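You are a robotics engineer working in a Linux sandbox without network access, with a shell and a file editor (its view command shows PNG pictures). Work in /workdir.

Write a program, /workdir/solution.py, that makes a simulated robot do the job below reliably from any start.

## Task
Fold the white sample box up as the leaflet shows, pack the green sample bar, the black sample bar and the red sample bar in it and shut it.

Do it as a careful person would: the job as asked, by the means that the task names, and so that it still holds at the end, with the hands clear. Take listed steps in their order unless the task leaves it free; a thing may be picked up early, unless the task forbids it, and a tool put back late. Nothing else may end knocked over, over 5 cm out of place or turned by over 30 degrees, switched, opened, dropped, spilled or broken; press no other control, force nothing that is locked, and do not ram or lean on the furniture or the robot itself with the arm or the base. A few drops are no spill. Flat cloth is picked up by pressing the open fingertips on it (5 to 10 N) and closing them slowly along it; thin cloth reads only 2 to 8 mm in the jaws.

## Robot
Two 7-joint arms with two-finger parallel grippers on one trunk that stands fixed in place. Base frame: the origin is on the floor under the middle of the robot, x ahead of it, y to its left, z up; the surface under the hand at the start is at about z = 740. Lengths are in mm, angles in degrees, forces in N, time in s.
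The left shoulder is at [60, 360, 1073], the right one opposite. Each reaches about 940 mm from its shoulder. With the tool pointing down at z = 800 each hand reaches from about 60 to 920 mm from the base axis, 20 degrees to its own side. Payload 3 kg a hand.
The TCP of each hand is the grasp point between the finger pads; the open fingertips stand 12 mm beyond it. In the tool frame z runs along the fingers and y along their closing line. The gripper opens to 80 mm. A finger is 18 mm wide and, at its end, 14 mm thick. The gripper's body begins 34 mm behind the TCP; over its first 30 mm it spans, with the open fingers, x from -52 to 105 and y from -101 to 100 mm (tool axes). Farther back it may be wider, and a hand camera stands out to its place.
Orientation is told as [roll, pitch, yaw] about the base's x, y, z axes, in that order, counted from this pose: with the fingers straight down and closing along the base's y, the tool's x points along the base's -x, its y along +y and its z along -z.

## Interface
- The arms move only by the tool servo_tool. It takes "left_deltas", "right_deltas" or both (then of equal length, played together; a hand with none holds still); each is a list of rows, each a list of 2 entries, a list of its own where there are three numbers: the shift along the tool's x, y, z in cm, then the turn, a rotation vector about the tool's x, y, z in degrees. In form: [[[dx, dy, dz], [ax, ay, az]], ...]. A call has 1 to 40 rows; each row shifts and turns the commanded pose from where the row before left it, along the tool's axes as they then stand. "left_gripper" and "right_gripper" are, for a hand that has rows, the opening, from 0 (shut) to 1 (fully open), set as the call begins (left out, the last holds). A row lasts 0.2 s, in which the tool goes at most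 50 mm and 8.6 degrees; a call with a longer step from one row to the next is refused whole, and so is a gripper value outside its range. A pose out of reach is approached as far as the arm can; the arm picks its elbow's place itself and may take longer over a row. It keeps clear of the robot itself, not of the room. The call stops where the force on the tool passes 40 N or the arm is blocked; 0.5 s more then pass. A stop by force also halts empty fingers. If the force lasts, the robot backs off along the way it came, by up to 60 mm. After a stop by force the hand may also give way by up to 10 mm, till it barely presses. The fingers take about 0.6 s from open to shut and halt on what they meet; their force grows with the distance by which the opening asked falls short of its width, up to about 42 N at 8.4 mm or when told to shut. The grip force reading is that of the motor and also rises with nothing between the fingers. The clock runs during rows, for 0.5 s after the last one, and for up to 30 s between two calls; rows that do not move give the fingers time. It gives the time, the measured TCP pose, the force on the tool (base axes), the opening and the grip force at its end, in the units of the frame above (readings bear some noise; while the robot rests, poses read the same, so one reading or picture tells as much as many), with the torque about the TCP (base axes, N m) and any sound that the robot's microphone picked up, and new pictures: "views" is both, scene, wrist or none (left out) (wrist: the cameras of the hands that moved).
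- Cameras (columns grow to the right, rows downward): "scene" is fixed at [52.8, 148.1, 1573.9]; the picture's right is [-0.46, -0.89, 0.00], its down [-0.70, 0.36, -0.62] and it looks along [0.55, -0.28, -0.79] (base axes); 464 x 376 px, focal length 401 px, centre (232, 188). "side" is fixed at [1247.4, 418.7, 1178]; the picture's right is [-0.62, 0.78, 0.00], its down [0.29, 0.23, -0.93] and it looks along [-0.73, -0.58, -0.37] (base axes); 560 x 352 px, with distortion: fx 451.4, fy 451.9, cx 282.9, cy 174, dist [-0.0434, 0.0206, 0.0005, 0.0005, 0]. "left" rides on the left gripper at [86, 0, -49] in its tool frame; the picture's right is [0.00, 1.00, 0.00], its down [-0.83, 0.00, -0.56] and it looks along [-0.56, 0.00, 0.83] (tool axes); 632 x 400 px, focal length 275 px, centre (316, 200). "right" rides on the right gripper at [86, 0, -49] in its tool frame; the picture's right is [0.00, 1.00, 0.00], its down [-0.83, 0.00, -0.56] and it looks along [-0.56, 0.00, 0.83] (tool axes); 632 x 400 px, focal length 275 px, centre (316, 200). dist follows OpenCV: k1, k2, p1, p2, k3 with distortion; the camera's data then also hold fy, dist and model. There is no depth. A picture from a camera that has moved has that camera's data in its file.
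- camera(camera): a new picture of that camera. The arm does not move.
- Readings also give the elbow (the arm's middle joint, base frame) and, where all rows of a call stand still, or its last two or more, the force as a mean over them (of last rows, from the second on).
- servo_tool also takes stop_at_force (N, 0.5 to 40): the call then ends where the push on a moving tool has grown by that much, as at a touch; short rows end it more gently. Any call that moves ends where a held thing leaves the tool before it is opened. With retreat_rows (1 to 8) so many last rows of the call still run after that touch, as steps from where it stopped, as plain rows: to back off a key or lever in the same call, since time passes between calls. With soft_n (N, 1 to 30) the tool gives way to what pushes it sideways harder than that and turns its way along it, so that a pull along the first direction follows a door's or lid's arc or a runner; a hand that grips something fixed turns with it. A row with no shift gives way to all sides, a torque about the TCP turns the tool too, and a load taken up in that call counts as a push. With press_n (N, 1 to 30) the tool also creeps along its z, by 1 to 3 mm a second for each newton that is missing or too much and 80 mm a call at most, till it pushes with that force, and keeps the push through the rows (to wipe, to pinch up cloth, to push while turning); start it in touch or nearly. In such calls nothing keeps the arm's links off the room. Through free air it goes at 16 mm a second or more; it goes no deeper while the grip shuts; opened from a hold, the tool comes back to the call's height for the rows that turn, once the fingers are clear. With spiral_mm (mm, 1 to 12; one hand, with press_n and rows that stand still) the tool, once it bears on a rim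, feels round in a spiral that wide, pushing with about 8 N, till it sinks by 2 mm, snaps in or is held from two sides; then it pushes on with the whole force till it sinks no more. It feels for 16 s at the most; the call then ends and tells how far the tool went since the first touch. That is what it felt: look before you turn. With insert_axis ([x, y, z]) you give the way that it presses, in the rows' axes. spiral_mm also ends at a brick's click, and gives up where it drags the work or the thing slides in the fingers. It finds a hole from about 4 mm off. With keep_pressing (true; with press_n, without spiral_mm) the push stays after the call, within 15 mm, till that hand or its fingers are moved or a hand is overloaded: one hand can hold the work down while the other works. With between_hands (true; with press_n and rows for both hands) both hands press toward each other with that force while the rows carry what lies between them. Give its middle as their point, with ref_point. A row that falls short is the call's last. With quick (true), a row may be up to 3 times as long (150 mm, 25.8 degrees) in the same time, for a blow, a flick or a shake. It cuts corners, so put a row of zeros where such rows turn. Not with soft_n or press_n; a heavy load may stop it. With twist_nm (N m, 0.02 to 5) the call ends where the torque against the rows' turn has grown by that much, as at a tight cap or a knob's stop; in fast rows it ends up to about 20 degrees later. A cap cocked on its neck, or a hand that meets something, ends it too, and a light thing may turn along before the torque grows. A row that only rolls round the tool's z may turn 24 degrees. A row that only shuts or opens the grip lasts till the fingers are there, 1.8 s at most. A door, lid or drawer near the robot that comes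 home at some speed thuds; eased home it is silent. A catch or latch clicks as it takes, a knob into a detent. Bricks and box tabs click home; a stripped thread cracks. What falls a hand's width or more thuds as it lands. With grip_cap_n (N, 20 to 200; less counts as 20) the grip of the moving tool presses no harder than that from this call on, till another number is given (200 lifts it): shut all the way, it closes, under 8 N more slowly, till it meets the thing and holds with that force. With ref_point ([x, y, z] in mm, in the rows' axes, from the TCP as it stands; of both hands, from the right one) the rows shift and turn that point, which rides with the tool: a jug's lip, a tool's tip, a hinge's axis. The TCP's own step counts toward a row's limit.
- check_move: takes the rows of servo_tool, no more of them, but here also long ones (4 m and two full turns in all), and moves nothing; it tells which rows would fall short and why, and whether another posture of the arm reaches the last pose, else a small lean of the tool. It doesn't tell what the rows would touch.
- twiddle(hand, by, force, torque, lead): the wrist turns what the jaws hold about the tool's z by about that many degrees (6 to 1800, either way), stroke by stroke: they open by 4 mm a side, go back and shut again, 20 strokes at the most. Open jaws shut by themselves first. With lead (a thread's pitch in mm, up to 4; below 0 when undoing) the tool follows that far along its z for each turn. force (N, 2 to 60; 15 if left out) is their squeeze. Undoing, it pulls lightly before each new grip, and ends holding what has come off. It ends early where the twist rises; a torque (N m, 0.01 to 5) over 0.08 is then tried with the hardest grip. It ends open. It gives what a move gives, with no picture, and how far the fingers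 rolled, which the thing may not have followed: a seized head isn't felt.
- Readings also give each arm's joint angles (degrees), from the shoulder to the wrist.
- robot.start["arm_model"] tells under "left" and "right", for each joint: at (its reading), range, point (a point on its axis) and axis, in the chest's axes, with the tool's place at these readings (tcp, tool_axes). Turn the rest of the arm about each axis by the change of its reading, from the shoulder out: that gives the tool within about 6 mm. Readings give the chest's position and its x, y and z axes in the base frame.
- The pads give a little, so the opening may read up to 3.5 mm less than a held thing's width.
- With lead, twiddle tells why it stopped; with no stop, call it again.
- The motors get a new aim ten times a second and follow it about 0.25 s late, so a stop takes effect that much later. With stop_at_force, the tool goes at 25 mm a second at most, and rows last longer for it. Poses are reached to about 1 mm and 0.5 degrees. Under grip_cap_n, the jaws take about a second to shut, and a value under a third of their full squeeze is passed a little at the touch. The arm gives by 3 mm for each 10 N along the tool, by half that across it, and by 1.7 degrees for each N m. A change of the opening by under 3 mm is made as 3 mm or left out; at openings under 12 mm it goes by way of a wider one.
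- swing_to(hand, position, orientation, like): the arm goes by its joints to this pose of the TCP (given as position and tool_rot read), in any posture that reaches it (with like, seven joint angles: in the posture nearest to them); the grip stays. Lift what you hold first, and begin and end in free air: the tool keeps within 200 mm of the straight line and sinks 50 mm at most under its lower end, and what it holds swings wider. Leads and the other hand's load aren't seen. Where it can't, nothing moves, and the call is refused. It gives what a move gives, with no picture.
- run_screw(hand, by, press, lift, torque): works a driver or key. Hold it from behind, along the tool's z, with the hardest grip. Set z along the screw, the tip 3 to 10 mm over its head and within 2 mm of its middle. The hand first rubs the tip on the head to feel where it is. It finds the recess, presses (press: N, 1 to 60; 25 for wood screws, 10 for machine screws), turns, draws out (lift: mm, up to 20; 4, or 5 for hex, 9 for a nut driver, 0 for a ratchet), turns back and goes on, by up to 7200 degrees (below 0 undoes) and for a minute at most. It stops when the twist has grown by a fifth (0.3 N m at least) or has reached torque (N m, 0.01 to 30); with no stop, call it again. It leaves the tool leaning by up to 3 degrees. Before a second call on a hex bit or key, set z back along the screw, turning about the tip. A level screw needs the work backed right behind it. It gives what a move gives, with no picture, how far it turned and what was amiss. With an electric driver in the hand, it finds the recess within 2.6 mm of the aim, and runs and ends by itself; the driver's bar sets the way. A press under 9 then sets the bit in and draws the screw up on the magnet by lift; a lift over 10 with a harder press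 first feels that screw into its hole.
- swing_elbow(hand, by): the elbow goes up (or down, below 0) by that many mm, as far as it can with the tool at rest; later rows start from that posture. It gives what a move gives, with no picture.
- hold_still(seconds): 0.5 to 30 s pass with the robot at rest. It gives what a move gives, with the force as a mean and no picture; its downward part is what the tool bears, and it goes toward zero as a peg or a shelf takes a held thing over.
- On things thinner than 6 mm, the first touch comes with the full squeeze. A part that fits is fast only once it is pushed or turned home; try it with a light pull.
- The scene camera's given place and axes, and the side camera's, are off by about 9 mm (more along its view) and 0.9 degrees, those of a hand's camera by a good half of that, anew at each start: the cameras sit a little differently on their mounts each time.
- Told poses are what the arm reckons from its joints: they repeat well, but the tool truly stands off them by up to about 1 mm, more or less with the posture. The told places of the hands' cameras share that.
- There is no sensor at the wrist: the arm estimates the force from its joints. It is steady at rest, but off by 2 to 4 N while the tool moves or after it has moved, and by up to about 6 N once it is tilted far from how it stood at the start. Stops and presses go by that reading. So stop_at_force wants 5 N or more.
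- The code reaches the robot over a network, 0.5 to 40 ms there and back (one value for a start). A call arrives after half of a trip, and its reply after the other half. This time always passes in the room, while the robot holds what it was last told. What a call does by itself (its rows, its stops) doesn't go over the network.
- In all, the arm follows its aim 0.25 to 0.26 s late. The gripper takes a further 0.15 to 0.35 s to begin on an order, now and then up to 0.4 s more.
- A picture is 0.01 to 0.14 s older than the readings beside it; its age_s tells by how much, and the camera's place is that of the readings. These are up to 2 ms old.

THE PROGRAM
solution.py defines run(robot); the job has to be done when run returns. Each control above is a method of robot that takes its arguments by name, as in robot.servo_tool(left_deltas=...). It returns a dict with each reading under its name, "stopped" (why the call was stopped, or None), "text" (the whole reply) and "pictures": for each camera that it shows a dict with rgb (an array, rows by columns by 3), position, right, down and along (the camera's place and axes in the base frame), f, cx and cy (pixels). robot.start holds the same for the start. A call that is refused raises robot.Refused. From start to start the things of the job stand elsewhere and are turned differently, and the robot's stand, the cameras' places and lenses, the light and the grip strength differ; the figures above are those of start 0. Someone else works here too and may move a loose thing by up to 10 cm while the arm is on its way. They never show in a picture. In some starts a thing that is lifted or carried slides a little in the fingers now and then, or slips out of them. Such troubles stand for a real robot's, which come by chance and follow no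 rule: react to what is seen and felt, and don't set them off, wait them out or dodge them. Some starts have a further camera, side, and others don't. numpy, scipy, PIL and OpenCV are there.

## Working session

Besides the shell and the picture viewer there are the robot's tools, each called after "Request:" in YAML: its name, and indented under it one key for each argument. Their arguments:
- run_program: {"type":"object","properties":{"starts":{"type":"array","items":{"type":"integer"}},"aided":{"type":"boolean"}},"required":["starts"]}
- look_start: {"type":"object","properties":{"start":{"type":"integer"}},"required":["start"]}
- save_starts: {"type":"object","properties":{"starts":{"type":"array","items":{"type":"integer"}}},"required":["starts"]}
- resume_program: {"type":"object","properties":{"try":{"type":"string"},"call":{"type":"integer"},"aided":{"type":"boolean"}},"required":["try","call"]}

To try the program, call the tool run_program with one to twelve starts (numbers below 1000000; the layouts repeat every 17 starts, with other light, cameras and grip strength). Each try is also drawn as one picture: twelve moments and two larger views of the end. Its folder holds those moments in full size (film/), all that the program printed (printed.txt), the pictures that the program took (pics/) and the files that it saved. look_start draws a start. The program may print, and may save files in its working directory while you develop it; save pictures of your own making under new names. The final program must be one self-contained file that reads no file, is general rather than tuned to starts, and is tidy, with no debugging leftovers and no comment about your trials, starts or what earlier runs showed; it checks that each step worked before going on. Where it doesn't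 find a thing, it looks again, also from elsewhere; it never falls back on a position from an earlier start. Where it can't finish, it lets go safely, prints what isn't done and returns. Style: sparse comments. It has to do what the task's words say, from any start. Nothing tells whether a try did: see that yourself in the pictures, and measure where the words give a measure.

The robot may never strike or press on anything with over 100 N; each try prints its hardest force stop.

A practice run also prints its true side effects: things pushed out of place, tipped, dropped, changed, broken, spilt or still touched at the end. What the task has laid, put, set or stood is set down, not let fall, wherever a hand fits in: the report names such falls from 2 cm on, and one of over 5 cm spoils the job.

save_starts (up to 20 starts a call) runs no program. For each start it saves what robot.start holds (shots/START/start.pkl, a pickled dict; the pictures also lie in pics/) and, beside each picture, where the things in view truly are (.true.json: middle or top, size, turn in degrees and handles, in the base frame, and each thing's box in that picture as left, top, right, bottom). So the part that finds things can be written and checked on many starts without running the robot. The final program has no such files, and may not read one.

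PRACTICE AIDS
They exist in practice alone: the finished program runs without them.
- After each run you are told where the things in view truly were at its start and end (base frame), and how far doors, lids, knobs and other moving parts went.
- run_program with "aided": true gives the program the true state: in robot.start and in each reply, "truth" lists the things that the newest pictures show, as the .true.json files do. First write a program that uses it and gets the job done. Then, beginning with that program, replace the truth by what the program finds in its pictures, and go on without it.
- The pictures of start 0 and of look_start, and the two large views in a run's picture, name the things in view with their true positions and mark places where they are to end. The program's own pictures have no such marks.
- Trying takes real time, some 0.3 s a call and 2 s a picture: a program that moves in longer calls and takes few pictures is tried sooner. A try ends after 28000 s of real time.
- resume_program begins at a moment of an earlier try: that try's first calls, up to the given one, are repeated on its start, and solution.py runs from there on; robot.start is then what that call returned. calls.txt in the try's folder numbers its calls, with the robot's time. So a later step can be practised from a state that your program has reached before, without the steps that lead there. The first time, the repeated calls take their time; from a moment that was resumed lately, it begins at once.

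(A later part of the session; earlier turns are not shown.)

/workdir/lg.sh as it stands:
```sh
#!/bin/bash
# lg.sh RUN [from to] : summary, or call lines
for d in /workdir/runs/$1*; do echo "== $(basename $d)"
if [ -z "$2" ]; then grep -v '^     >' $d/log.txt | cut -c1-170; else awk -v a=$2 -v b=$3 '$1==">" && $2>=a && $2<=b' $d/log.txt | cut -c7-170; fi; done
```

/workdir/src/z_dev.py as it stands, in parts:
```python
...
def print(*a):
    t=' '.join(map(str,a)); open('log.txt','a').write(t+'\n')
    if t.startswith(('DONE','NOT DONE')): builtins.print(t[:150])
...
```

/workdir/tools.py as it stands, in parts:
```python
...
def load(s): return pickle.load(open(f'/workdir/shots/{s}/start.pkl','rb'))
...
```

```bash
cd /workdir && f(){ ./lg.sh 099_start$1 $2 $3 | sed 's/\. / /g; s/\.\]/]/g' | cut -c1-130; }; f 104 162 190 ; f 106 22 29; grep -A12 "no bar under" runs/099_start10[139]/log.txt | grep -v "   > " | cut -c1-150; python - <<'EOF'
import pickle
for s,n in ((101,'red'),(103,'black'),(109,'black')):
    S=pickle.load(open(f'runs/099_start{s}/shots.pkl','rb')); last=None
    for c,h,d,T in S:
        t=T.get(n+' sample bar')
        if t and t['centre']!=last: print(s,c,d,t['centre'],t['yaw']); last=t['centre']
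EOF
```

```text
== 099_start104
 162 lift_front L[63 23 24] F[-2 -2 5] g35 R[ -90 -129 141] F[ 0 1 -0] g0
 163 fold_front L[64 23 30] F[-0 -3 4] g30 R[ -90 -129 141] F[-0 0 -0] g0
 164 fold_front L[66 23 27] F[-1 0 2] g26 R[ -89 -129 141] F[-1 1 1] g0
 165 fold_front L[67 24 27] F[-1 0 4] g26 R[ -91 -130 140] F[0 1 1] g0
 166 fold_front L[68 24 27] F[-6 5 19] g25 R[ -91 -130 140] F[-0 1 1] g0
 167 fold_front L[72 23 26] F[-3 7 34] g25 R[ -92 -130 140] F[0 1 1] g0
 168 fold_front L[72 23 27] F[-3 4 30] g18 R[ -91 -130 140] F[0 1 1] g0
 169 fold_front L[73 23 28] F[-6 3 30] g15 R[ -92 -130 140] F[1 1 1] g0
 170 fold_front L[74 23 28] F[-9 4 30] g15 R[ -92 -130 140] F[1 1 1] g0
 171 fold_front L[74 22 28] F[-9 4 32] g15 R[ -92 -130 140] F[1 1 2] g0
 172 seat_tabs L[74 22 28] F[-9 4 32] g15 R[ -92 -130 140] F[1 1 2] g0
 173 seat_tabs L[75 24 12] F[-0 -1 2] g28 R[ -91 -130 140] F[ 0 -1 0] g0
 174 seat_tabs L[74 24 12] F[-1 -1 -1] g9 R[ -91 -130 140] F[ 0 -1 0] g0
 175 seat_tabs L[74 24 12] F[-1 -3 3] g9 R[ -91 -130 140] F[-0 -0 -1] g0
 176 seat_tabs L[74 24 12] F[-2 -3 3] g9 R[ -91 -130 140] F[-0 -0 -1] g0
 177 seat_tabs L[74 24 12] F[-2 -3 1] g9 R[ -91 -130 140] F[-0 -0 -1] g0
 178 seat_tabs L[74 24 12] F[-3 -0 3] g9 R[ -33 -250 331] F[-1 2 0] g0
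 179 straighten L[74 24 12] F[-1 1 4] g9 R[ -33 -250 330] F[-2 -0 1] g0
 180 seat_tabs L[74 24 12] F[-0 0 2] g9 R[ 63 -70 73] F[-0 0 1] g0
 181 seat_tabs L[74 24 12] F[-1 -1 3] g9 R[ 64 -70 60] F[-1 0 1] g0
 182 seat_tabs L[77 23 11] F[ 2 2 20] g11 R[ 64 -70 60] F[-1 1 2] g0 heard: click, click
 183 seat_tabs L[76 23 11] F[ 1 2 20] g11 R[ 64 -70 53] F[-0 2 2] g0
 184 seat_tabs L[76 23 11] F[ 2 2 20] g11 R[ 64 -70 52] F[-2 1 7] g0
 185 seat_tabs L[76 23 11] F[ 1 2 20] g11 R[ 64 -70 52] F[-2 1 11] g0
 186 seat_tabs L[76 23 11] F[ 2 1 19] g11 R[ 64 -70 52] F[-4 0 16] g0
 187 seat_tabs L[74 24 9] F[-1 -1 2] g20 R[ 64 -70 52] F[-3 1 16] g0
 188 seat_tabs L[74 23 14] F[-1 -1 0] g70 R[ 64 -70 52] F[-3 1 16] g0
 189 seat_tabs L[ 73 24 100] F[-0 1 1] g70 R[ 64 -70 52] F[-3 0 16] g0
 190 seat_tabs L[74 24 99] F[-1 0 1] g70 R[ 64 -80 110] F[1 1 0] g0
== 099_start106
 22 drag L[111 21 5] F[-2 2 7] g0 R[-115 -5 5] F[-3 0 8] g0
 23 slide_box L[68 89 5] F[1 0 6] g0 R[-130 201 5] F[-1 -4 7] g0
 24 view L[-50 135 281] F[ 1 -0 -2] g0 R[ -51 -135 281] F[ 1 -0 -1] g0
 25 straighten L[-50 135 280] F[-1 -2 -1] g0 R[ -50 -135 280] F[-1 -0 -0] g0
 28 drag L[-89 66 140] F[-0 -1 -0] g0 R[ 63 -32 123] F[-0 -1 -1] g0
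 29 view L[-30 141 281] F[-1 -0 -1] g0 R[ -70 -127 279] F[ 0 -0 -0] g0
runs/099_start101/log.txt:packing the red bar: no bar under the finger
runs/099_start101/log.txt-387 847s the red bar 2 (544,57,0)   
runs/099_start101/log.txt-packing the red bar: the bar has moved
--
runs/099_start103/log.txt:packing the black bar: no bar under the finger
runs/099_start103/log.txt-362 804s the black bar 1 (545,-41,-0)   
--
runs/099_start109/log.txt:packing the black bar: no bar under the finger
runs/099_start109/log.txt-417 915s the black bar 1 (546,55,0)   
101 3 survey [770.0, -251.0, 749.0] -24.0
101 383 packing the red bar [759.0, -167.0, 749.0] -23.0
101 412 packing the red bar [544.0, 57.0, 752.0] 90.0
101 425 shutting the lid [548.0, 56.0, 752.0] 90.0
101 442 shutting the lid [549.0, 55.0, 752.0] 90.0
103 3 survey [852.0, -123.0, 749.0] -3.0
103 358 packing the black bar [810.0, -62.0, 749.0] -1.0
103 371 packing the black bar [762.0, -64.0, 749.0] -2.0
103 386 packing the black bar [544.0, -82.0, 752.0] 89.0
103 394 packing the red bar [544.0, -102.0, 752.0] 89.0
103 430 shutting the lid [544.0, -99.0, 752.0] 87.0
109 3 survey [883.0, -52.0, 749.0] 169.0
109 413 packing the black bar [883.0, 39.0, 749.0] 169.0
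109 426 packing the black bar [779.0, 88.0, 749.0] 175.0
109 441 packing the black bar [544.0, 14.0, 752.0] 91.0
109 449 packing the red bar [544.0, -6.0, 752.0] 91.0
109 487 shutting the lid [549.0, -5.0, 752.0] 91.0
```

Request:
run_program:
  starts: [110,111,112,113,114,115,116,117,118,119]
  aided: true

```text
start 110: the program ran to its end; ended at 965 s after 444 calls; force stops 0; side effects: none; picture: runs/100_start110/film.png
truly, at the start (base frame, mm): white sample box middle [569.0, -18.0, 741.0], turned 99.0 degrees; green sample bar middle [831.0, 69.0, 749.0], turned 25.0 degrees; white sample box inside top [567.0, -18.0, 743.0], turned 99.0 degrees; black sample bar middle [819.0, -60.0, 749.0], turned -30.0 degrees; red sample bar middle [818.0, -175.0, 749.0], turned 96.0 degrees; sample box leaflet middle [564.0, -351.0, 873.0], turned -169.0 degrees; white sample box left side middle [586.0, -134.0, 741.0], turned to 0.0 degrees (shut 90.0, open 0.0); white sample box left front ear middle [686.0, -119.0, 741.0], turned to -0.0 degrees (shut 90.0, open 0.0); white sample box left back ear middle [490.0, -149.0, 741.0], turned to 0.0 degrees (shut 90.0, open 0.0); white sample box right front ear middle [651.0, 114.0, 741.0], turned to -0.0 degrees (shut 90.0, open 0.0); white sample box front wall middle [666.0, -3.0, 741.0], turned to -0.0 degrees (shut 90.0, open 0.0); white sample box right side middle [551.0, 99.0, 741.0], turned to 0.0 degrees (shut 90.0, open 0.0); white sample box wall top middle [691.0, 1.0, 741.0], turned to -0.0 degrees (shut 90.0, open 0.0); white sample box left lid wing middle [393.0, -153.0, 741.0], turned to 0.0 degrees (shut 90.0, open 0.0); white sample box inner wall middle [715.0, 4.0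, 741.0], turned to 0.0 degrees (shut 90.0, open 0.0); black marble square middle [917.0, -201.0, 749.0], turned -178.0 degrees
truly, at the end (base frame, mm): white sample box middle [548.0, 57.0, 741.0], turned 90.0 degrees; green sample bar middle [550.0, 117.0, 752.0], turned -90.0 degrees; white sample box inside top [547.0, 57.0, 743.0], turned 90.0 degrees; black sample bar middle [542.0, -7.0, 752.0], turned 89.0 degrees; red sample bar middle [545.0, 58.0, 752.0], turned 90.0 degrees; white sample box wall top middle [622.0, 57.0, 785.0], turned to 89.0 degrees (shut 90.0, open 0.0); white sample box right lid wing middle [546.0, 150.0, 765.0], turned to 87.4 degrees (shut 90.0, open 0.0); white sample box left lid wing middle [546.0, -36.0, 765.0], turned to 87.4 degrees (shut 90.0, open 0.0); white sample box right side middle [548.0, 154.0, 763.0], turned to 89.4 degrees (shut 90.0, open 0.0); white sample box left side middle [548.0, -40.0, 763.0], turned to 89.5 degrees (shut 90.0, open 0.0); white sample box right front ear middle [622.0, 127.0, 763.0], turned to 89.5 degrees (shut 90.0, open 0.0); white sample box left front ear middle [622.0, -12.0, 763.0], turned to 89.5 degrees (shut 90.0, open 0.0); white sample box lid middle [544.0, 57.0, 781.0], turned to 92.3 degrees (shut 90.0, open 0.0); white sample box inner wall middle [618.0, 57.0, 764.0], turned to 90.1 degrees (shut 90.0, open 0.0); white sample box front wall middle [625.0, 57.0, 763.0], turned to 89.3 degrees (shut 90.0, open 0.0); white sample box right back ear middle [475.0, 129.0, 763.0], turned to 89.9 degrees (shut 90.0, open 0.0)
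truly, parts that move: white sample box left side turns from 90 (shut) to 0 (open) degrees: 0 at the start, 0 to 136.4 on the way, 89.5 at the end; white sample box left front ear turns from 90 (shut) to 0 (open) degrees: -0 at the start, -4.1 to 140 on the way, 89.5 at the end; white sample box left back ear turns from 90 (shut) to 0 (open) degrees: 0 at the start, -4.1 to 156.7 on the way, 91.4 at the end; white sample box right front ear turns from 90 (shut) to 0 (open) degrees: -0 at the start, -7.8 to 139.7 on the way, 89.5 at the end; white sample box front wall turns from 90 (shut) to 0 (open) degrees: -0 at the start, -0.2 to 92.1 on the way, 89.3 at the end; white sample box right side turns from 90 (shut) to 0 (open) degrees: 0 at the start, -0.8 to 138.1 on the way, 89.4 at the end; white sample box wall top turns from 90 (shut) to 0 (open) degrees: -0 at the start, -0.1 to 97.9 on the way, 89 at the end; white sample box left lid wing turns from 90 (shut) to 0 (open) degrees: 0 at the start, 0 to 92.1 on the way, 87.4 at the end
DONE 965

start 111: the program ran to its end; ended at 1143 s after 541 calls; force stops 3, the hardest at 40 N; side effects: none; picture: runs/100_start111/film.png
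truly, at the start (base frame, mm): white sample box middle [578.0, -132.0, 741.0], turned 101.0 degrees; green sample bar middle [801.0, 40.0, 749.0], turned 77.0 degrees; white sample box inside top [576.0, -132.0, 743.0], turned 101.0 degrees; black sample bar middle [830.0, -33.0, 749.0], turned 86.0 degrees; red sample bar middle [820.0, -295.0, 749.0], turned 172.0 degrees; white sample box right front ear middle [653.0, 3.0, 741.0], turned to -0.0 degrees (shut 90.0, open 0.0); white sample box right side middle [555.0, -16.0, 741.0], turned to 0.0 degrees (shut 90.0, open 0.0); sample box leaflet middle [544.0, -394.0, 873.0], turned -172.0 degrees; white sample box right back ear middle [459.0, -36.0, 741.0], turned to 0.0 degrees (shut 90.0, open 0.0); white sample box left back ear middle [506.0, -267.0, 741.0], turned to 0.0 degrees (shut 90.0, open 0.0); white sample box front wall middle [674.0, -113.0, 741.0], turned to -0.0 degrees (shut 90.0, open 0.0); white sample box wall top middle [699.0, -108.0, 741.0], turned to -0.0 degrees (shut 90.0, open 0.0); white sample box inner wall middle [723.0, -103.0, 741.0], turned to 0.0 degrees (shut 90.0, open 0.0); white sample box left lid wing middle [409.0, -277.0, 741.0], turned to 0.0 degrees (shut 90.0, open 0.0); white sample box left side middle [602.0, -248.0, 741.0], turned to 0.0 degrees (shut 90.0, open 0.0); white sample box back wall middle [482.0, -151.0, 741.0], turned to -0.0 degrees (shut 90.0, open 0.0)
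truly, at the end (base frame, mm): white sample box middle [548.0, 8.0, 741.0], turned 90.0 degrees; green sample bar middle [544.0, 68.0, 752.0], turned 89.0 degrees; white sample box inside top [547.0, 8.0, 743.0], turned 90.0 degrees; black sample bar middle [544.0, -54.0, 752.0], turned 90.0 degrees; red sample bar middle [544.0, 7.0, 752.0], turned -90.0 degrees; white sample box wall top middle [622.0, 7.0, 785.0], turned to 90.0 degrees (shut 90.0, open 0.0); white sample box left lid wing middle [545.0, -85.0, 765.0], turned to 87.4 degrees (shut 90.0, open 0.0); white sample box right lid wing middle [546.0, 100.0, 765.0], turned to 87.4 degrees (shut 90.0, open 0.0); white sample box left side middle [548.0, -89.0, 763.0], turned to 89.5 degrees (shut 90.0, open 0.0); white sample box right side middle [549.0, 104.0, 763.0], turned to 89.5 degrees (shut 90.0, open 0.0); white sample box lid middle [544.0, 8.0, 781.0], turned to 92.2 degrees (shut 90.0, open 0.0); white sample box inner wall middle [618.0, 7.0, 763.0], turned to 89.0 degrees (shut 90.0, open 0.0); white sample box front wall middle [625.0, 7.0, 763.0], turned to 89.3 degrees (shut 90.0, open 0.0); white sample box left back ear middle [475.0, -64.0, 763.0], turned to 91.1 degrees (shut 90.0, open 0.0); white sample box right back ear middle [477.0, 80.0, 763.0], turned to 92.3 degrees (shut 90.0, open 0.0); white sample box lid flap middle [611.0, 7.0, 761.0], turned to 100.0 degrees (shut 90.0, open 0.0)
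truly, parts that move: white sample box right front ear turns from 90 (shut) to 0 (open) degrees: -0 at the start, -6.7 to 140.6 on the way, 89.5 at the end; white sample box right side turns from 90 (shut) to 0 (open) degrees: 0 at the start, -0.2 to 137.6 on the way, 89.5 at the end; white sample box right back ear turns from 90 (shut) to 0 (open) degrees: 0 at the start, -6.7 to 158.8 on the way, 92.3 at the end; white sample box left back ear turns from 90 (shut) to 0 (open) degrees: 0 at the start, -9.4 to 155.7 on the way, 91.1 at the end; white sample box front wall turns from 90 (shut) to 0 (open) degrees: -0 at the start, -0 to 98.1 on the way, 89.3 at the end; white sample box wall top turns from 90 (shut) to 0 (open) degrees: -0 at the start, -0.1 to 98.3 on the way, 90 at the end; white sample box inner wall turns from 90 (shut) to 0 (open) degrees: 0 at the start, -1.3 to 108.8 on the way, 89 at the end; white sample box left lid wing turns from 90 (shut) to 0 (open) degrees: 0 at the start, 0 to 93.7 on the way, 87.4 at the end
DONE 1143

start 112: the program ran to its end; ended at 1011 s after 482 calls; force stops 1, the hardest at 40 N; side effects: none; picture: runs/100_start112/film.png
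truly, at the start (base frame, mm): white sample box middle [576.0, -69.0, 741.0], turned 107.0 degrees; green sample bar middle [777.0, 25.0, 749.0], turned -160.0 degrees; white sample box inside top [575.0, -70.0, 743.0], turned 107.0 degrees; black sample bar middle [774.0, -197.0, 749.0], turned 165.0 degrees; red sample bar middle [851.0, -73.0, 749.0], turned -3.0 degrees; sample box leaflet middle [578.0, -411.0, 873.0], turned -164.0 degrees; white sample box left back ear middle [517.0, -211.0, 741.0], turned to 0.0 degrees (shut 90.0, open 0.0); white sample box left lid wing middle [422.0, -229.0, 741.0], turned to 0.0 degrees (shut 90.0, open 0.0); white sample box right front ear middle [638.0, 72.0, 741.0], turned to -0.0 degrees (shut 90.0, open 0.0); white sample box right side middle [542.0, 44.0, 741.0], turned to 0.0 degrees (shut 90.0, open 0.0); white sample box left side middle [611.0, -183.0, 741.0], turned to 0.0 degrees (shut 90.0, open 0.0); white sample box lid middle [393.0, -125.0, 741.0], turned to 0.0 degrees (shut 90.0, open 0.0); white sample box front wall middle [671.0, -41.0, 741.0], turned to -0.0 degrees (shut 90.0, open 0.0); white sample box right back ear middle [449.0, 15.0, 741.0], turned to 0.0 degrees (shut 90.0, open 0.0); white sample box wall top middle [694.0, -34.0, 741.0], turned to -0.0 degrees (shut 90.0, open 0.0); white sample box back wall middle [482.0, -98.0, 741.0], turned to -0.0 degrees (shut 90.0, open 0.0)
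truly, at the end (base frame, mm): white sample box middle [551.0, 8.0, 741.0], turned 91.0 degrees; green sample bar middle [549.0, 66.0, 752.0], turned 90.0 degrees; white sample box inside top [549.0, 8.0, 743.0], turned 91.0 degrees; black sample bar middle [545.0, -57.0, 752.0], turned -90.0 degrees; red sample bar middle [546.0, 8.0, 752.0], turned 90.0 degrees; white sample box left lid wing middle [550.0, -85.0, 765.0], turned to 87.4 degrees (shut 90.0, open 0.0); white sample box wall top middle [624.0, 9.0, 785.0], turned to 90.5 degrees (shut 90.0, open 0.0); white sample box right lid wing middle [547.0, 101.0, 765.0], turned to 87.4 degrees (shut 90.0, open 0.0); white sample box left side middle [552.0, -89.0, 763.0], turned to 89.5 degrees (shut 90.0, open 0.0); white sample box right side middle [550.0, 105.0, 763.0], turned to 89.5 degrees (shut 90.0, open 0.0); white sample box lid middle [546.0, 8.0, 781.0], turned to 92.0 degrees (shut 90.0, open 0.0); white sample box inner wall middle [621.0, 9.0, 763.0], turned to 88.6 degrees (shut 90.0, open 0.0); white sample box front wall middle [628.0, 9.0, 763.0], turned to 89.3 degrees (shut 90.0, open 0.0); white sample box right back ear middle [478.0, 79.0, 763.0], turned to 93.3 degrees (shut 90.0, open 0.0); white sample box lid flap middle [614.0, 9.0, 762.0], turned to 99.9 degrees (shut 90.0, open 0.0); white sample box back wall middle [474.0, 7.0, 763.0], turned to 90.5 degrees (shut 90.0, open 0.0)
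truly, parts that move: white sample box left back ear turns from 90 (shut) to 0 (open) degrees: 0 at the start, -6 to 160.8 on the way, 94.2 at the end; white sample box left lid wing turns from 90 (shut) to 0 (open) degrees: 0 at the start, 0 to 88.4 on the way, 87.4 at the end; white sample box right front ear turns from 90 (shut) to 0 (open) degrees: -0 at the start, -4.9 to 138.7 on the way, 89.5 at the end; white sample box right side turns from 90 (shut) to 0 (open) degrees: 0 at the start, -0.1 to 136.7 on the way, 89.5 at the end; white sample box left side turns from 90 (shut) to 0 (open) degrees: 0 at the start, 0 to 137.3 on the way, 89.5 at the end; white sample box lid turns from 90 (shut) to 0 (open) degrees: 0 at the start, -0.8 to 92 on the way, 92 at the end; white sample box front wall turns from 90 (shut) to 0 (open) degrees: -0 at the start, -0.3 to 90.7 on the way, 89.3 at the end; white sample box right back ear turns from 90 (shut) to 0 (open) degrees: 0 at the start, -4.9 to 159.5 on the way, 93.3 at the end
DONE 1011

start 113: the program ran to its end; ended at 1103 s after 516 calls; force stops 0; side effects: none; picture: runs/100_start113/film.png
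truly, at the start (base frame, mm): white sample box middle [624.0, -11.0, 741.0], turned 80.0 degrees; green sample bar middle [858.0, 65.0, 749.0], turned 93.0 degrees; white sample box inside top [622.0, -11.0, 743.0], turned 80.0 degrees; black sample bar middle [825.0, -67.0, 749.0], turned -180.0 degrees; red sample bar middle [863.0, -209.0, 749.0], turned -128.0 degrees; sample box leaflet middle [573.0, -371.0, 873.0], turned -170.0 degrees; white sample box right side middle [645.0, 105.0, 741.0], turned to 0.0 degrees (shut 90.0, open 0.0); white sample box right back ear middle [548.0, 122.0, 741.0], turned to 0.0 degrees (shut 90.0, open 0.0); white sample box left side middle [603.0, -127.0, 741.0], turned to 0.0 degrees (shut 90.0, open 0.0); white sample box left front ear middle [702.0, -145.0, 741.0], turned to -0.0 degrees (shut 90.0, open 0.0); white sample box right front ear middle [743.0, 88.0, 741.0], turned to -0.0 degrees (shut 90.0, open 0.0); white sample box right lid wing middle [452.0, 129.0, 741.0], turned to 0.0 degrees (shut 90.0, open 0.0); white sample box left back ear middle [507.0, -110.0, 741.0], turned to 0.0 degrees (shut 90.0, open 0.0); white sample box back wall middle [527.0, 6.0, 741.0], turned to -0.0 degrees (shut 90.0, open 0.0); white sample box front wall middle [721.0, -28.0, 741.0], turned to -0.0 degrees (shut 90.0, open 0.0); white sample box wall top middle [745.0, -33.0, 741.0], turned to -0.0 degrees (shut 90.0, open 0.0)
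truly, at the end (base frame, mm): white sample box middle [550.0, 65.0, 741.0], turned 89.0 degrees; green sample bar middle [549.0, 126.0, 752.0], turned 89.0 degrees; white sample box inside top [549.0, 65.0, 743.0], turned 89.0 degrees; black sample bar middle [547.0, -1.0, 752.0], turned -96.0 degrees; red sample bar middle [547.0, 66.0, 752.0], turned -90.0 degrees; white sample box wall top middle [624.0, 63.0, 785.0], turned to 90.0 degrees (shut 90.0, open 0.0); white sample box right lid wing middle [550.0, 157.0, 765.0], turned to 87.4 degrees (shut 90.0, open 0.0); white sample box left lid wing middle [546.0, -28.0, 765.0], turned to 87.4 degrees (shut 90.0, open 0.0); white sample box right side middle [552.0, 161.0, 763.0], turned to 89.4 degrees (shut 90.0, open 0.0); white sample box left side middle [549.0, -32.0, 763.0], turned to 89.4 degrees (shut 90.0, open 0.0); white sample box left front ear middle [623.0, -6.0, 763.0], turned to 89.5 degrees (shut 90.0, open 0.0); white sample box right front ear middle [625.0, 133.0, 763.0], turned to 89.5 degrees (shut 90.0, open 0.0); white sample box lid middle [546.0, 65.0, 782.0], turned to 92.0 degrees (shut 90.0, open 0.0); white sample box inner wall middle [620.0, 63.0, 763.0], turned to 89.1 degrees (shut 90.0, open 0.0); white sample box front wall middle [627.0, 63.0, 763.0], turned to 89.3 degrees (shut 90.0, open 0.0); white sample box lid flap middle [613.0, 63.0, 762.0], turned to 100.1 degrees (shut 90.0, open 0.0)
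truly, parts that move: white sample box right side turns from 90 (shut) to 0 (open) degrees: 0 at the start, -0.7 to 137 on the way, 89.4 at the end; white sample box right back ear turns from 90 (shut) to 0 (open) degrees: 0 at the start, -5.4 to 157.1 on the way, 91.7 at the end; white sample box left side turns from 90 (shut) to 0 (open) degrees: 0 at the start, 0 to 138.9 on the way, 89.4 at the end; white sample box left front ear turns from 90 (shut) to 0 (open) degrees: -0 at the start, -9.5 to 143.4 on the way, 89.5 at the end; white sample box right front ear turns from 90 (shut) to 0 (open) degrees: -0 at the start, -5.5 to 142.7 on the way, 89.5 at the end; white sample box right lid wing turns from 90 (shut) to 0 (open) degrees: 0 at the start, -0.5 to 89.2 on the way, 87.4 at the end; white sample box left back ear turns from 90 (shut) to 0 (open) degrees: 0 at the start, -9.5 to 153.2 on the way, 90.4 at the end; white sample box back wall turns from 90 (shut) to 0 (open) degrees: -0 at the start, -0.9 to 90.6 on the way, 90.4 at the end
DONE 1103

start 114: the program ran to its end; ended at 935 s after 426 calls; force stops 0; side effects: none; picture: runs/100_start114/film.png
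truly, at the start (base frame, mm): white sample box middle [559.0, -104.0, 741.0], turned 89.0 degrees; green sample bar middle [775.0, -4.0, 749.0], turned 137.0 degrees; white sample box inside top [557.0, -104.0, 743.0], turned 89.0 degrees; black sample bar middle [821.0, -178.0, 749.0], turned -106.0 degrees; red sample bar middle [827.0, -312.0, 749.0], turned 0.0 degrees; sample box leaflet middle [519.0, -410.0, 873.0], turned 178.0 degrees; white sample box right lid wing middle [366.0, 7.0, 741.0], turned to 0.0 degrees (shut 90.0, open 0.0); white sample box right back ear middle [463.0, 15.0, 741.0], turned to 0.0 degrees (shut 90.0, open 0.0); white sample box right side middle [561.0, 14.0, 741.0], turned to 0.0 degrees (shut 90.0, open 0.0); white sample box lid middle [367.0, -101.0, 741.0], turned to 0.0 degrees (shut 90.0, open 0.0); white sample box back wall middle [460.0, -102.0, 741.0], turned to -0.0 degrees (shut 90.0, open 0.0); white sample box lid flap middle [279.0, -99.0, 741.0], turned to 0.0 degrees (shut 90.0, open 0.0); white sample box left side middle [557.0, -222.0, 741.0], turned to 0.0 degrees (shut 90.0, open 0.0); white sample box left back ear middle [459.0, -220.0, 741.0], turned to 0.0 degrees (shut 90.0, open 0.0); white sample box left front ear middle [657.0, -224.0, 741.0], turned to -0.0 degrees (shut 90.0, open 0.0); white sample box right front ear middle [661.0, 12.0, 741.0], turned to -0.0 degrees (shut 90.0, open 0.0)
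truly, at the end (base frame, mm): white sample box middle [549.0, -46.0, 741.0], turned 89.0 degrees; green sample bar middle [547.0, 19.0, 752.0], turned -91.0 degrees; white sample box inside top [548.0, -46.0, 743.0], turned 89.0 degrees; black sample bar middle [545.0, -107.0, 752.0], turned -92.0 degrees; red sample bar middle [546.0, -46.0, 752.0], turned 89.0 degrees; white sample box right lid wing middle [548.0, 46.0, 765.0], turned to 87.4 degrees (shut 90.0, open 0.0); white sample box wall top middle [623.0, -47.0, 785.0], turned to 90.3 degrees (shut 90.0, open 0.0); white sample box left lid wing middle [545.0, -139.0, 765.0], turned to 87.4 degrees (shut 90.0, open 0.0); white sample box right side middle [551.0, 50.0, 763.0], turned to 89.4 degrees (shut 90.0, open 0.0); white sample box left side middle [548.0, -143.0, 763.0], turned to 89.4 degrees (shut 90.0, open 0.0); white sample box left front ear middle [622.0, -117.0, 763.0], turned to 89.5 degrees (shut 90.0, open 0.0); white sample box right front ear middle [624.0, 22.0, 763.0], turned to 89.5 degrees (shut 90.0, open 0.0); white sample box lid middle [545.0, -46.0, 781.0], turned to 92.2 degrees (shut 90.0, open 0.0); sample box leaflet middle [519.0, -410.0, 873.0], turned 178.0 degrees; white sample box inner wall middle [619.0, -47.0, 763.0], turned to 88.8 degrees (shut 90.0, open 0.0); white sample box front wall middle [626.0, -48.0, 763.0], turned to 89.3 degrees (shut 90.0, open 0.0)
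truly, parts that move: white sample box right lid wing turns from 90 (shut) to 0 (open) degrees: 0 at the start, -1.4 to 91.2 on the way, 87.4 at the end; white sample box right back ear turns from 90 (shut) to 0 (open) degrees: 0 at the start, -7.1 to 156 on the way, 91 at the end; white sample box right side turns from 90 (shut) to 0 (open) degrees: 0 at the start, -0.5 to 137.8 on the way, 89.4 at the end; white sample box lid turns from 90 (shut) to 0 (open) degrees: 0 at the start, -0.3 to 92.3 on the way, 92.2 at the end; white sample box back wall turns from 90 (shut) to 0 (open) degrees: -0 at the start, -0.9 to 90.6 on the way, 90.4 at the end; white sample box lid flap turns from 90 (shut) to 0 (open) degrees: 0 at the start, 0 to 170.2 on the way, 100.2 at the end; white sample box left side turns from 90 (shut) to 0 (open) degrees: 0 at the start, 0 to 137 on the way, 89.4 at the end; white sample box left back ear turns from 90 (shut) to 0 (open) degrees: 0 at the start, -5.5 to 153.5 on the way, 89.8 at the end
DONE 934

start 115: the program ran to its end; ended at 970 s after 441 calls; force stops 0; side effects: none; picture: runs/100_start115/film.png
truly, at the start (base frame, mm): white sample box middle [619.0, -136.0, 741.0], turned 63.0 degrees; green sample bar middle [881.0, 57.0, 749.0], turned 37.0 degrees; white sample box inside top [617.0, -135.0, 743.0], turned 63.0 degrees; black sample bar middle [887.0, -56.0, 749.0], turned 161.0 degrees; red sample bar middle [831.0, -214.0, 749.0], turned 140.0 degrees; white sample box right lid wing middle [494.0, 48.0, 742.0], turned to 0.0 degrees (shut 90.0, open 0.0); white sample box right back ear middle [585.0, 13.0, 741.0], turned to 0.0 degrees (shut 90.0, open 0.0); white sample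 box lid middle [448.0, -50.0, 742.0], turned to 0.0 degrees (shut 90.0, open 0.0); white sample box lid flap middle [369.0, -10.0, 742.0], turned to 0.0 degrees (shut 90.0, open 0.0); sample box leaflet middle [573.0, -401.0, 873.0], turned 180.0 degrees; white sample box back wall middle [531.0, -92.0, 741.0], turned to 0.0 degrees (shut 90.0, open 0.0); white sample box right side middle [672.0, -30.0, 741.0], turned to 0.0 degrees (shut 90.0, open 0.0); white sample box left side middle [566.0, -242.0, 741.0], turned to -0.0 degrees (shut 90.0, open 0.0); white sample box left back ear middle [479.0, -197.0, 741.0], turned to 0.0 degrees (shut 90.0, open 0.0); white sample box left lid wing middle [397.0, -145.0, 741.0], turned to 0.0 degrees (shut 90.0, open 0.0); white sample box left front ear middle [655.0, -286.0, 741.0], turned to -0.0 degrees (shut 90.0, open 0.0)
truly, at the end (base frame, mm): white sample box middle [552.0, 57.0, 741.0], turned 90.0 degrees; green sample bar middle [553.0, 117.0, 752.0], turned -90.0 degrees; white sample box inside top [550.0, 57.0, 743.0], turned 90.0 degrees; black sample bar middle [550.0, -5.0, 752.0], turned -91.0 degrees; red sample bar middle [551.0, 57.0, 752.0], turned -90.0 degrees; white sample box wall top middle [625.0, 57.0, 785.0], turned to 90.6 degrees (shut 90.0, open 0.0); white sample box left lid wing middle [549.0, -36.0, 765.0], turned to 87.4 degrees (shut 90.0, open 0.0); white sample box right lid wing middle [549.0, 150.0, 765.0], turned to 87.4 degrees (shut 90.0, open 0.0); white sample box left side middle [552.0, -39.0, 763.0], turned to 89.5 degrees (shut 90.0, open 0.0); white sample box right side middle [552.0, 154.0, 763.0], turned to 89.5 degrees (shut 90.0, open 0.0); white sample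 box left front ear middle [625.0, -12.0, 763.0], turned to 89.5 degrees (shut 90.0, open 0.0); white sample box right front ear middle [625.0, 127.0, 763.0], turned to 89.5 degrees (shut 90.0, open 0.0); white sample box lid middle [547.0, 57.0, 781.0], turned to 92.2 degrees (shut 90.0, open 0.0); white sample box inner wall middle [622.0, 57.0, 763.0], turned to 88.5 degrees (shut 90.0, open 0.0); white sample box front wall middle [629.0, 57.0, 763.0], turned to 89.3 degrees (shut 90.0, open 0.0); white sample box left back ear middle [480.0, -15.0, 763.0], turned to 92.3 degrees (shut 90.0, open 0.0)
truly, parts that move: white sample box right lid wing turns from 90 (shut) to 0 (open) degrees: 0 at the start, -0.5 to 93.2 on the way, 87.4 at the end; white sample box right back ear turns from 90 (shut) to 0 (open) degrees: 0 at the start, -8.1 to 155.7 on the way, 91.4 at the end; white sample box lid turns from 90 (shut) to 0 (open) degrees: 0 at the start, -0.3 to 92.2 on the way, 92.2 at the end; white sample box lid flap turns from 90 (shut) to 0 (open) degrees: 0 at the start, 0 to 170.6 on the way, 100.2 at the end; white sample box back wall turns from 90 (shut) to 0 (open) degrees: 0 at the start, -0.4 to 90.7 on the way, 90.4 at the end; white sample box right side turns from 90 (shut) to 0 (open) degrees: 0 at the start, -0.6 to 138.3 on the way, 89.5 at the end; white sample box left side turns from 90 (shut) to 0 (open) degrees: -0 at the start, -0 to 136.3 on the way, 89.5 at the end; white sample box left back ear turns from 90 (shut) to 0 (open) degrees: 0 at the start, -4.1 to 158.8 on the way, 92.3 at the end
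DONE 970

start 116: the program ran to its end; ended at 999 s after 469 calls; force stops 1, the hardest at 40 N; side effects: none; picture: runs/100_start116/film.png
truly, at the start (base frame, mm): white sample box middle [583.0, -87.0, 741.0], turned 105.0 degrees; green sample bar middle [807.0, -18.0, 749.0], turned -31.0 degrees; white sample box inside top [581.0, -88.0, 743.0], turned 105.0 degrees; black sample bar middle [840.0, -198.0, 749.0], turned 17.0 degrees; red sample bar middle [763.0, -323.0, 749.0], turned 41.0 degrees; white sample box right side middle [552.0, 27.0, 741.0], turned to 0.0 degrees (shut 90.0, open 0.0); white sample box right front ear middle [648.0, 53.0, 741.0], turned to -0.0 degrees (shut 90.0, open 0.0); white sample box left lid wing middle [424.0, -243.0, 741.0], turned to 0.0 degrees (shut 90.0, open 0.0); sample box leaflet middle [618.0, -511.0, 873.0], turned -177.0 degrees; white sample box right back ear middle [457.0, 1.0, 741.0], turned to 0.0 degrees (shut 90.0, open 0.0); white sample box left back ear middle [519.0, -227.0, 741.0], turned to 0.0 degrees (shut 90.0, open 0.0); white sample box front wall middle [677.0, -62.0, 741.0], turned to -0.0 degrees (shut 90.0, open 0.0); white sample box wall top middle [701.0, -55.0, 741.0], turned to -0.0 degrees (shut 90.0, open 0.0); white sample box lid middle [398.0, -138.0, 741.0], turned to 0.0 degrees (shut 90.0, open 0.0); white sample box inner wall middle [725.0, -49.0, 741.0], turned to 0.0 degrees (shut 90.0, open 0.0); white sample box right lid wing middle [367.0, -34.0, 741.0], turned to 0.0 degrees (shut 90.0, open 0.0)
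truly, at the end (base frame, mm): white sample box middle [549.0, -46.0, 741.0], turned 89.0 degrees; green sample bar middle [546.0, 16.0, 752.0], turned 89.0 degrees; white sample box inside top [548.0, -46.0, 743.0], turned 89.0 degrees; black sample bar middle [546.0, -107.0, 752.0], turned 89.0 degrees; red sample bar middle [545.0, -48.0, 752.0], turned -91.0 degrees; white sample box right lid wing middle [549.0, 47.0, 765.0], turned to 87.4 degrees (shut 90.0, open 0.0); white sample box right side middle [551.0, 51.0, 763.0], turned to 89.3 degrees (shut 90.0, open 0.0); white sample box wall top middle [623.0, -48.0, 785.0], turned to 89.7 degrees (shut 90.0, open 0.0); white sample box left lid wing middle [545.0, -139.0, 765.0], turned to 87.4 degrees (shut 90.0, open 0.0); white sample box left side middle [548.0, -143.0, 763.0], turned to 89.5 degrees (shut 90.0, open 0.0); white sample box lid middle [545.0, -46.0, 782.0], turned to 91.8 degrees (shut 90.0, open 0.0); white sample box right back ear middle [478.0, 28.0, 763.0], turned to 90.0 degrees (shut 90.0, open 0.0); white sample box inner wall middle [619.0, -47.0, 763.0], turned to 89.3 degrees (shut 90.0, open 0.0); white sample box front wall middle [626.0, -48.0, 763.0], turned to 89.3 degrees (shut 90.0, open 0.0); white sample box lid flap middle [612.0, -47.0, 762.0], turned to 100.0 degrees (shut 90.0, open 0.0); white sample box left back ear middle [476.0, -117.0, 763.0], turned to 94.0 degrees (shut 90.0, open 0.0)
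truly, parts that move: white sample box right side turns from 90 (shut) to 0 (open) degrees: 0 at the start, -0.9 to 136.7 on the way, 89.3 at the end; white sample box right front ear turns from 90 (shut) to 0 (open) degrees: -0 at the start, -4.7 to 143 on the way, 89.5 at the end; white sample box left lid wing turns from 90 (shut) to 0 (open) degrees: 0 at the start, 0 to 90 on the way, 87.4 at the end; white sample box right back ear turns from 90 (shut) to 0 (open) degrees: 0 at the start, -4.7 to 153.4 on the way, 90 at the end; white sample box left back ear turns from 90 (shut) to 0 (open) degrees: 0 at the start, -2.3 to 160.9 on the way, 94 at the end; white sample box front wall turns from 90 (shut) to 0 (open) degrees: -0 at the start, -1.4 to 91.9 on the way, 89.3 at the end; white sample box wall top turns from 90 (shut) to 0 (open) degrees: -0 at the start, -0 to 97.9 on the way, 89.7 at the end; white sample box lid turns from 90 (shut) to 0 (open) degrees: 0 at the start, -0.4 to 91.8 on the way, 91.8 at the end
DONE 999

start 117: the program ran to its end; ended at 1140 s after 531 calls; force stops 1, the hardest at 40 N; side effects: none; picture: runs/100_start117/film.png
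truly, at the start (base frame, mm): white sample box middle [530.0, -104.0, 741.0], turned 55.0 degrees; green sample bar middle [810.0, 39.0, 749.0], turned 118.0 degrees; white sample box inside top [529.0, -103.0, 743.0], turned 55.0 degrees; black sample bar middle [827.0, -74.0, 749.0], turned 168.0 degrees; red sample bar middle [796.0, -228.0, 749.0], turned -15.0 degrees; sample box leaflet middle [639.0, -397.0, 873.0], turned 180.0 degrees; white sample box left front ear middle [544.0, -258.0, 741.0], turned to -0.0 degrees (shut 90.0, open 0.0); white sample box right back ear middle [519.0, 48.0, 741.0], turned to 0.0 degrees (shut 90.0, open 0.0); white sample box inner wall middle [651.0, -189.0, 741.0], turned to 0.0 degrees (shut 90.0, open 0.0); white sample box right lid wing middle [434.0, 96.0, 741.0], turned to 0.0 degrees (shut 90.0, open 0.0); white sample box wall top middle [631.0, -175.0, 741.0], turned to -0.0 degrees (shut 90.0, open 0.0); white sample box front wall middle [611.0, -161.0, 741.0], turned to -0.0 degrees (shut 90.0, open 0.0); white sample box right side middle [598.0, -8.0, 741.0], turned to 0.0 degrees (shut 90.0, open 0.0); white sample box left side middle [462.0, -201.0, 741.0], turned to 0.0 degrees (shut 90.0, open 0.0); white sample box back wall middle [450.0, -47.0, 741.0], turned to -0.0 degrees (shut 90.0, open 0.0); white sample box lid middle [374.0, 6.0, 741.0], turned to 0.0 degrees (shut 90.0, open 0.0)
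truly, at the end (base frame, mm): white sample box middle [548.0, 8.0, 741.0], turned 90.0 degrees; green sample bar middle [544.0, 71.0, 752.0], turned 90.0 degrees; white sample box inside top [546.0, 8.0, 743.0], turned 90.0 degrees; black sample bar middle [546.0, -51.0, 752.0], turned -90.0 degrees; red sample bar middle [545.0, 9.0, 752.0], turned 90.0 degrees; white sample box right lid wing middle [545.0, 101.0, 765.0], turned to 87.4 degrees (shut 90.0, open 0.0); white sample box left lid wing middle [545.0, -85.0, 765.0], turned to 87.4 degrees (shut 90.0, open 0.0); white sample box wall top middle [622.0, 8.0, 785.0], turned to 90.2 degrees (shut 90.0, open 0.0); white sample box right side middle [548.0, 105.0, 763.0], turned to 89.4 degrees (shut 90.0, open 0.0); white sample box left side middle [548.0, -89.0, 763.0], turned to 89.4 degrees (shut 90.0, open 0.0); white sample box lid middle [543.0, 8.0, 781.0], turned to 92.3 degrees (shut 90.0, open 0.0); white sample box inner wall middle [618.0, 8.0, 763.0], turned to 88.9 degrees (shut 90.0, open 0.0); white sample box right back ear middle [475.0, 80.0, 763.0], turned to 90.6 degrees (shut 90.0, open 0.0); white sample box front wall middle [625.0, 8.0, 763.0], turned to 89.3 degrees (shut 90.0, open 0.0); white sample box left back ear middle [475.0, -64.0, 763.0], turned to 89.8 degrees (shut 90.0, open 0.0); white sample box lid flap middle [611.0, 8.0, 761.0], turned to 99.8 degrees (shut 90.0, open 0.0)
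truly, parts that move: white sample box left front ear turns from 90 (shut) to 0 (open) degrees: -0 at the start, -8.6 to 140.8 on the way, 89.5 at the end; white sample box right back ear turns from 90 (shut) to 0 (open) degrees: 0 at the start, -8 to 156.2 on the way, 90.6 at the end; white sample box inner wall turns from 90 (shut) to 0 (open) degrees: 0 at the start, -1.3 to 108.8 on the way, 88.9 at the end; white sample box right lid wing turns from 90 (shut) to 0 (open) degrees: 0 at the start, -1.8 to 92 on the way, 87.4 at the end; white sample box wall top turns from 90 (shut) to 0 (open) degrees: -0 at the start, -0.1 to 98.5 on the way, 90.2 at the end; white sample box front wall turns from 90 (shut) to 0 (open) degrees: -0 at the start, -0.3 to 94.9 on the way, 89.3 at the end; white sample box right side turns from 90 (shut) to 0 (open) degrees: 0 at the start, 0 to 138.2 on the way, 89.4 at the end; white sample box left side turns from 90 (shut) to 0 (open) degrees: 0 at the start, 0 to 138.5 on the way, 89.4 at the end
DONE 1140

start 118: the program ran to its end; ended at 943 s after 428 calls; force stops 0; side effects: none; picture: runs/100_start118/film.png
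truly, at the start (base frame, mm): white sample box middle [564.0, -153.0, 741.0], turned 74.0 degrees; green sample bar middle [813.0, 101.0, 749.0], turned -174.0 degrees; white sample box inside top [562.0, -153.0, 743.0], turned 74.0 degrees; black sample bar middle [791.0, -93.0, 749.0], turned -171.0 degrees; red sample bar middle [770.0, -251.0, 749.0], turned -24.0 degrees; sample box leaflet middle [617.0, -417.0, 873.0], turned 179.0 degrees; white sample box left side middle [532.0, -267.0, 741.0], turned to 0.0 degrees (shut 90.0, open 0.0); white sample box left front ear middle [628.0, -294.0, 741.0], turned to -0.0 degrees (shut 90.0, open 0.0); white sample box left back ear middle [438.0, -240.0, 741.0], turned to 0.0 degrees (shut 90.0, open 0.0); white sample box front wall middle [658.0, -180.0, 741.0], turned to -0.0 degrees (shut 90.0, open 0.0); white sample box wall top middle [682.0, -187.0, 741.0], turned to -0.0 degrees (shut 90.0, open 0.0); white sample box back wall middle [469.0, -126.0, 741.0], turned to -0.0 degrees (shut 90.0, open 0.0); white sample box inner wall middle [706.0, -193.0, 741.0], turned to 0.0 degrees (shut 90.0, open 0.0); white sample box left lid wing middle [348.0, -205.0, 741.0], turned to 0.0 degrees (shut 90.0, open 0.0); white sample box lid middle [380.0, -101.0, 741.0], turned to 0.0 degrees (shut 90.0, open 0.0); white sample box right back ear middle [502.0, -13.0, 741.0], turned to 0.0 degrees (shut 90.0, open 0.0)
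truly, at the end (base frame, mm): white sample box middle [550.0, 57.0, 741.0], turned 90.0 degrees; green sample bar middle [545.0, 120.0, 752.0], turned 90.0 degrees; white sample box inside top [549.0, 57.0, 743.0], turned 90.0 degrees; black sample bar middle [545.0, -2.0, 752.0], turned -90.0 degrees; red sample bar middle [545.0, 57.0, 752.0], turned 89.0 degrees; white sample box left lid wing middle [548.0, -35.0, 765.0], turned to 87.4 degrees (shut 90.0, open 0.0); white sample box wall top middle [624.0, 58.0, 785.0], turned to 90.4 degrees (shut 90.0, open 0.0); white sample box right lid wing middle [547.0, 150.0, 765.0], turned to 87.4 degrees (shut 90.0, open 0.0); white sample box left side middle [550.0, -39.0, 763.0], turned to 89.4 degrees (shut 90.0, open 0.0); white sample box right side middle [550.0, 154.0, 763.0], turned to 89.4 degrees (shut 90.0, open 0.0); white sample box left front ear middle [624.0, -12.0, 763.0], turned to 89.5 degrees (shut 90.0, open 0.0); white sample box right front ear middle [624.0, 127.0, 763.0], turned to 89.5 degrees (shut 90.0, open 0.0); white sample box lid middle [546.0, 57.0, 781.0], turned to 92.2 degrees (shut 90.0, open 0.0); white sample box inner wall middle [620.0, 58.0, 763.0], turned to 88.6 degrees (shut 90.0, open 0.0); white sample box front wall middle [627.0, 58.0, 763.0], turned to 89.3 degrees (shut 90.0, open 0.0); white sample box left back ear middle [478.0, -15.0, 763.0], turned to 91.0 degrees (shut 90.0, open 0.0)
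truly, parts that move: white sample box left side turns from 90 (shut) to 0 (open) degrees: 0 at the start, 0 to 137.6 on the way, 89.4 at the end; white sample box left front ear turns from 90 (shut) to 0 (open) degrees: -0 at the start, -6.6 to 142.3 on the way, 89.5 at the end; white sample box left back ear turns from 90 (shut) to 0 (open) degrees: 0 at the start, -6.6 to 155.9 on the way, 91 at the end; white sample box front wall turns from 90 (shut) to 0 (open) degrees: -0 at the start, -1 to 91.8 on the way, 89.3 at the end; white sample box wall top turns from 90 (shut) to 0 (open) degrees: -0 at the start, -0 to 97.6 on the way, 90.4 at the end; white sample box back wall turns from 90 (shut) to 0 (open) degrees: -0 at the start, -0.9 to 90.6 on the way, 90.4 at the end; white sample box inner wall turns from 90 (shut) to 0 (open) degrees: 0 at the start, 0 to 108.1 on the way, 88.6 at the end; white sample box left lid wing turns from 90 (shut) to 0 (open) degrees: 0 at the start, 0 to 93.3 on the way, 87.4 at the end
DONE 943

start 119: the program ran to its end; ended at 935 s after 433 calls; force stops 0; side effects: none; picture: runs/100_start119/film.png
truly, at the start (base frame, mm): white sample box middle [585.0, -111.0, 741.0], turned 81.0 degrees; green sample bar middle [807.0, 24.0, 749.0], turned -118.0 degrees; white sample box inside top [584.0, -110.0, 743.0], turned 81.0 degrees; black sample bar middle [825.0, -121.0, 749.0], turned -166.0 degrees; red sample bar middle [829.0, -228.0, 749.0], turned -4.0 degrees; sample box leaflet middle [538.0, -405.0, 873.0], turned -177.0 degrees; white sample box left side middle [567.0, -227.0, 741.0], turned to 0.0 degrees (shut 90.0, open 0.0); white sample box left back ear middle [470.0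, -212.0, 741.0], turned to 0.0 degrees (shut 90.0, open 0.0); white sample box left front ear middle [666.0, -243.0, 741.0], turned to -0.0 degrees (shut 90.0, open 0.0); white sample box left lid wing middle [377.0, -187.0, 741.0], turned to 0.0 degrees (shut 90.0, open 0.0); white sample box back wall middle [488.0, -95.0, 741.0], turned to -0.0 degrees (shut 90.0, open 0.0); white sample box front wall middle [682.0, -126.0, 741.0], turned to -0.0 degrees (shut 90.0, open 0.0); white sample box right side middle [604.0, 6.0, 741.0], turned to 0.0 degrees (shut 90.0, open 0.0); white sample box wall top middle [707.0, -130.0, 741.0], turned to -0.0 degrees (shut 90.0, open 0.0); white sample box right back ear middle [507.0, 21.0, 741.0], turned to 0.0 degrees (shut 90.0, open 0.0); white sample box inner wall middle [731.0, -134.0, 741.0], turned to 0.0 degrees (shut 90.0, open 0.0)
truly, at the end (base frame, mm): white sample box middle [551.0, 9.0, 741.0], turned 90.0 degrees; green sample bar middle [547.0, 70.0, 752.0], turned -91.0 degrees; white sample box inside top [549.0, 9.0, 743.0], turned 90.0 degrees; black sample bar middle [548.0, -52.0, 752.0], turned -90.0 degrees; red sample bar middle [545.0, 8.0, 752.0], turned 89.0 degrees; white sample box right lid wing middle [549.0, 102.0, 765.0], turned to 87.4 degrees (shut 90.0, open 0.0); white sample box wall top middle [625.0, 8.0, 785.0], turned to 90.4 degrees (shut 90.0, open 0.0); white sample box left lid wing middle [548.0, -84.0, 765.0], turned to 87.4 degrees (shut 90.0, open 0.0); white sample box right side middle [551.0, 106.0, 763.0], turned to 89.4 degrees (shut 90.0, open 0.0); white sample box left side middle [551.0, -88.0, 763.0], turned to 89.4 degrees (shut 90.0, open 0.0); white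 sample box right front ear middle [625.0, 78.0, 763.0], turned to 89.5 degrees (shut 90.0, open 0.0); white sample box left front ear middle [624.0, -61.0, 763.0], turned to 89.5 degrees (shut 90.0, open 0.0); white sample box lid middle [546.0, 9.0, 781.0], turned to 92.2 degrees (shut 90.0, open 0.0); white sample box inner wall middle [621.0, 9.0, 763.0], turned to 88.7 degrees (shut 90.0, open 0.0); white sample box front wall middle [628.0, 8.0, 763.0], turned to 89.3 degrees (shut 90.0, open 0.0); white sample box right back ear middle [478.0, 81.0, 763.0], turned to 90.2 degrees (shut 90.0, open 0.0)
truly, parts that move: white sample box left side turns from 90 (shut) to 0 (open) degrees: 0 at the start, 0 to 136.5 on the way, 89.4 at the end; white sample box left back ear turns from 90 (shut) to 0 (open) degrees: 0 at the start, -4.4 to 155 on the way, 89.8 at the end; white sample box left front ear turns from 90 (shut) to 0 (open) degrees: -0 at the start, -4.5 to 144.1 on the way, 89.5 at the end; white sample box left lid wing turns from 90 (shut) to 0 (open) degrees: 0 at the start, 0 to 93 on the way, 87.4 at the end; white sample box back wall turns from 90 (shut) to 0 (open) degrees: -0 at the start, -1 to 90.6 on the way, 90.4 at the end; white sample box front wall turns from 90 (shut) to 0 (open) degrees: -0 at the start, -1.2 to 90.8 on the way, 89.3 at the end; white sample box right side turns from 90 (shut) to 0 (open) degrees: 0 at the start, -0.3 to 136.4 on the way, 89.4 at the end; white sample box wall top turns from 90 (shut) to 0 (open) degrees: -0 at the start, -0 to 97.9 on the way, 90.4 at the end
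DONE 935
```

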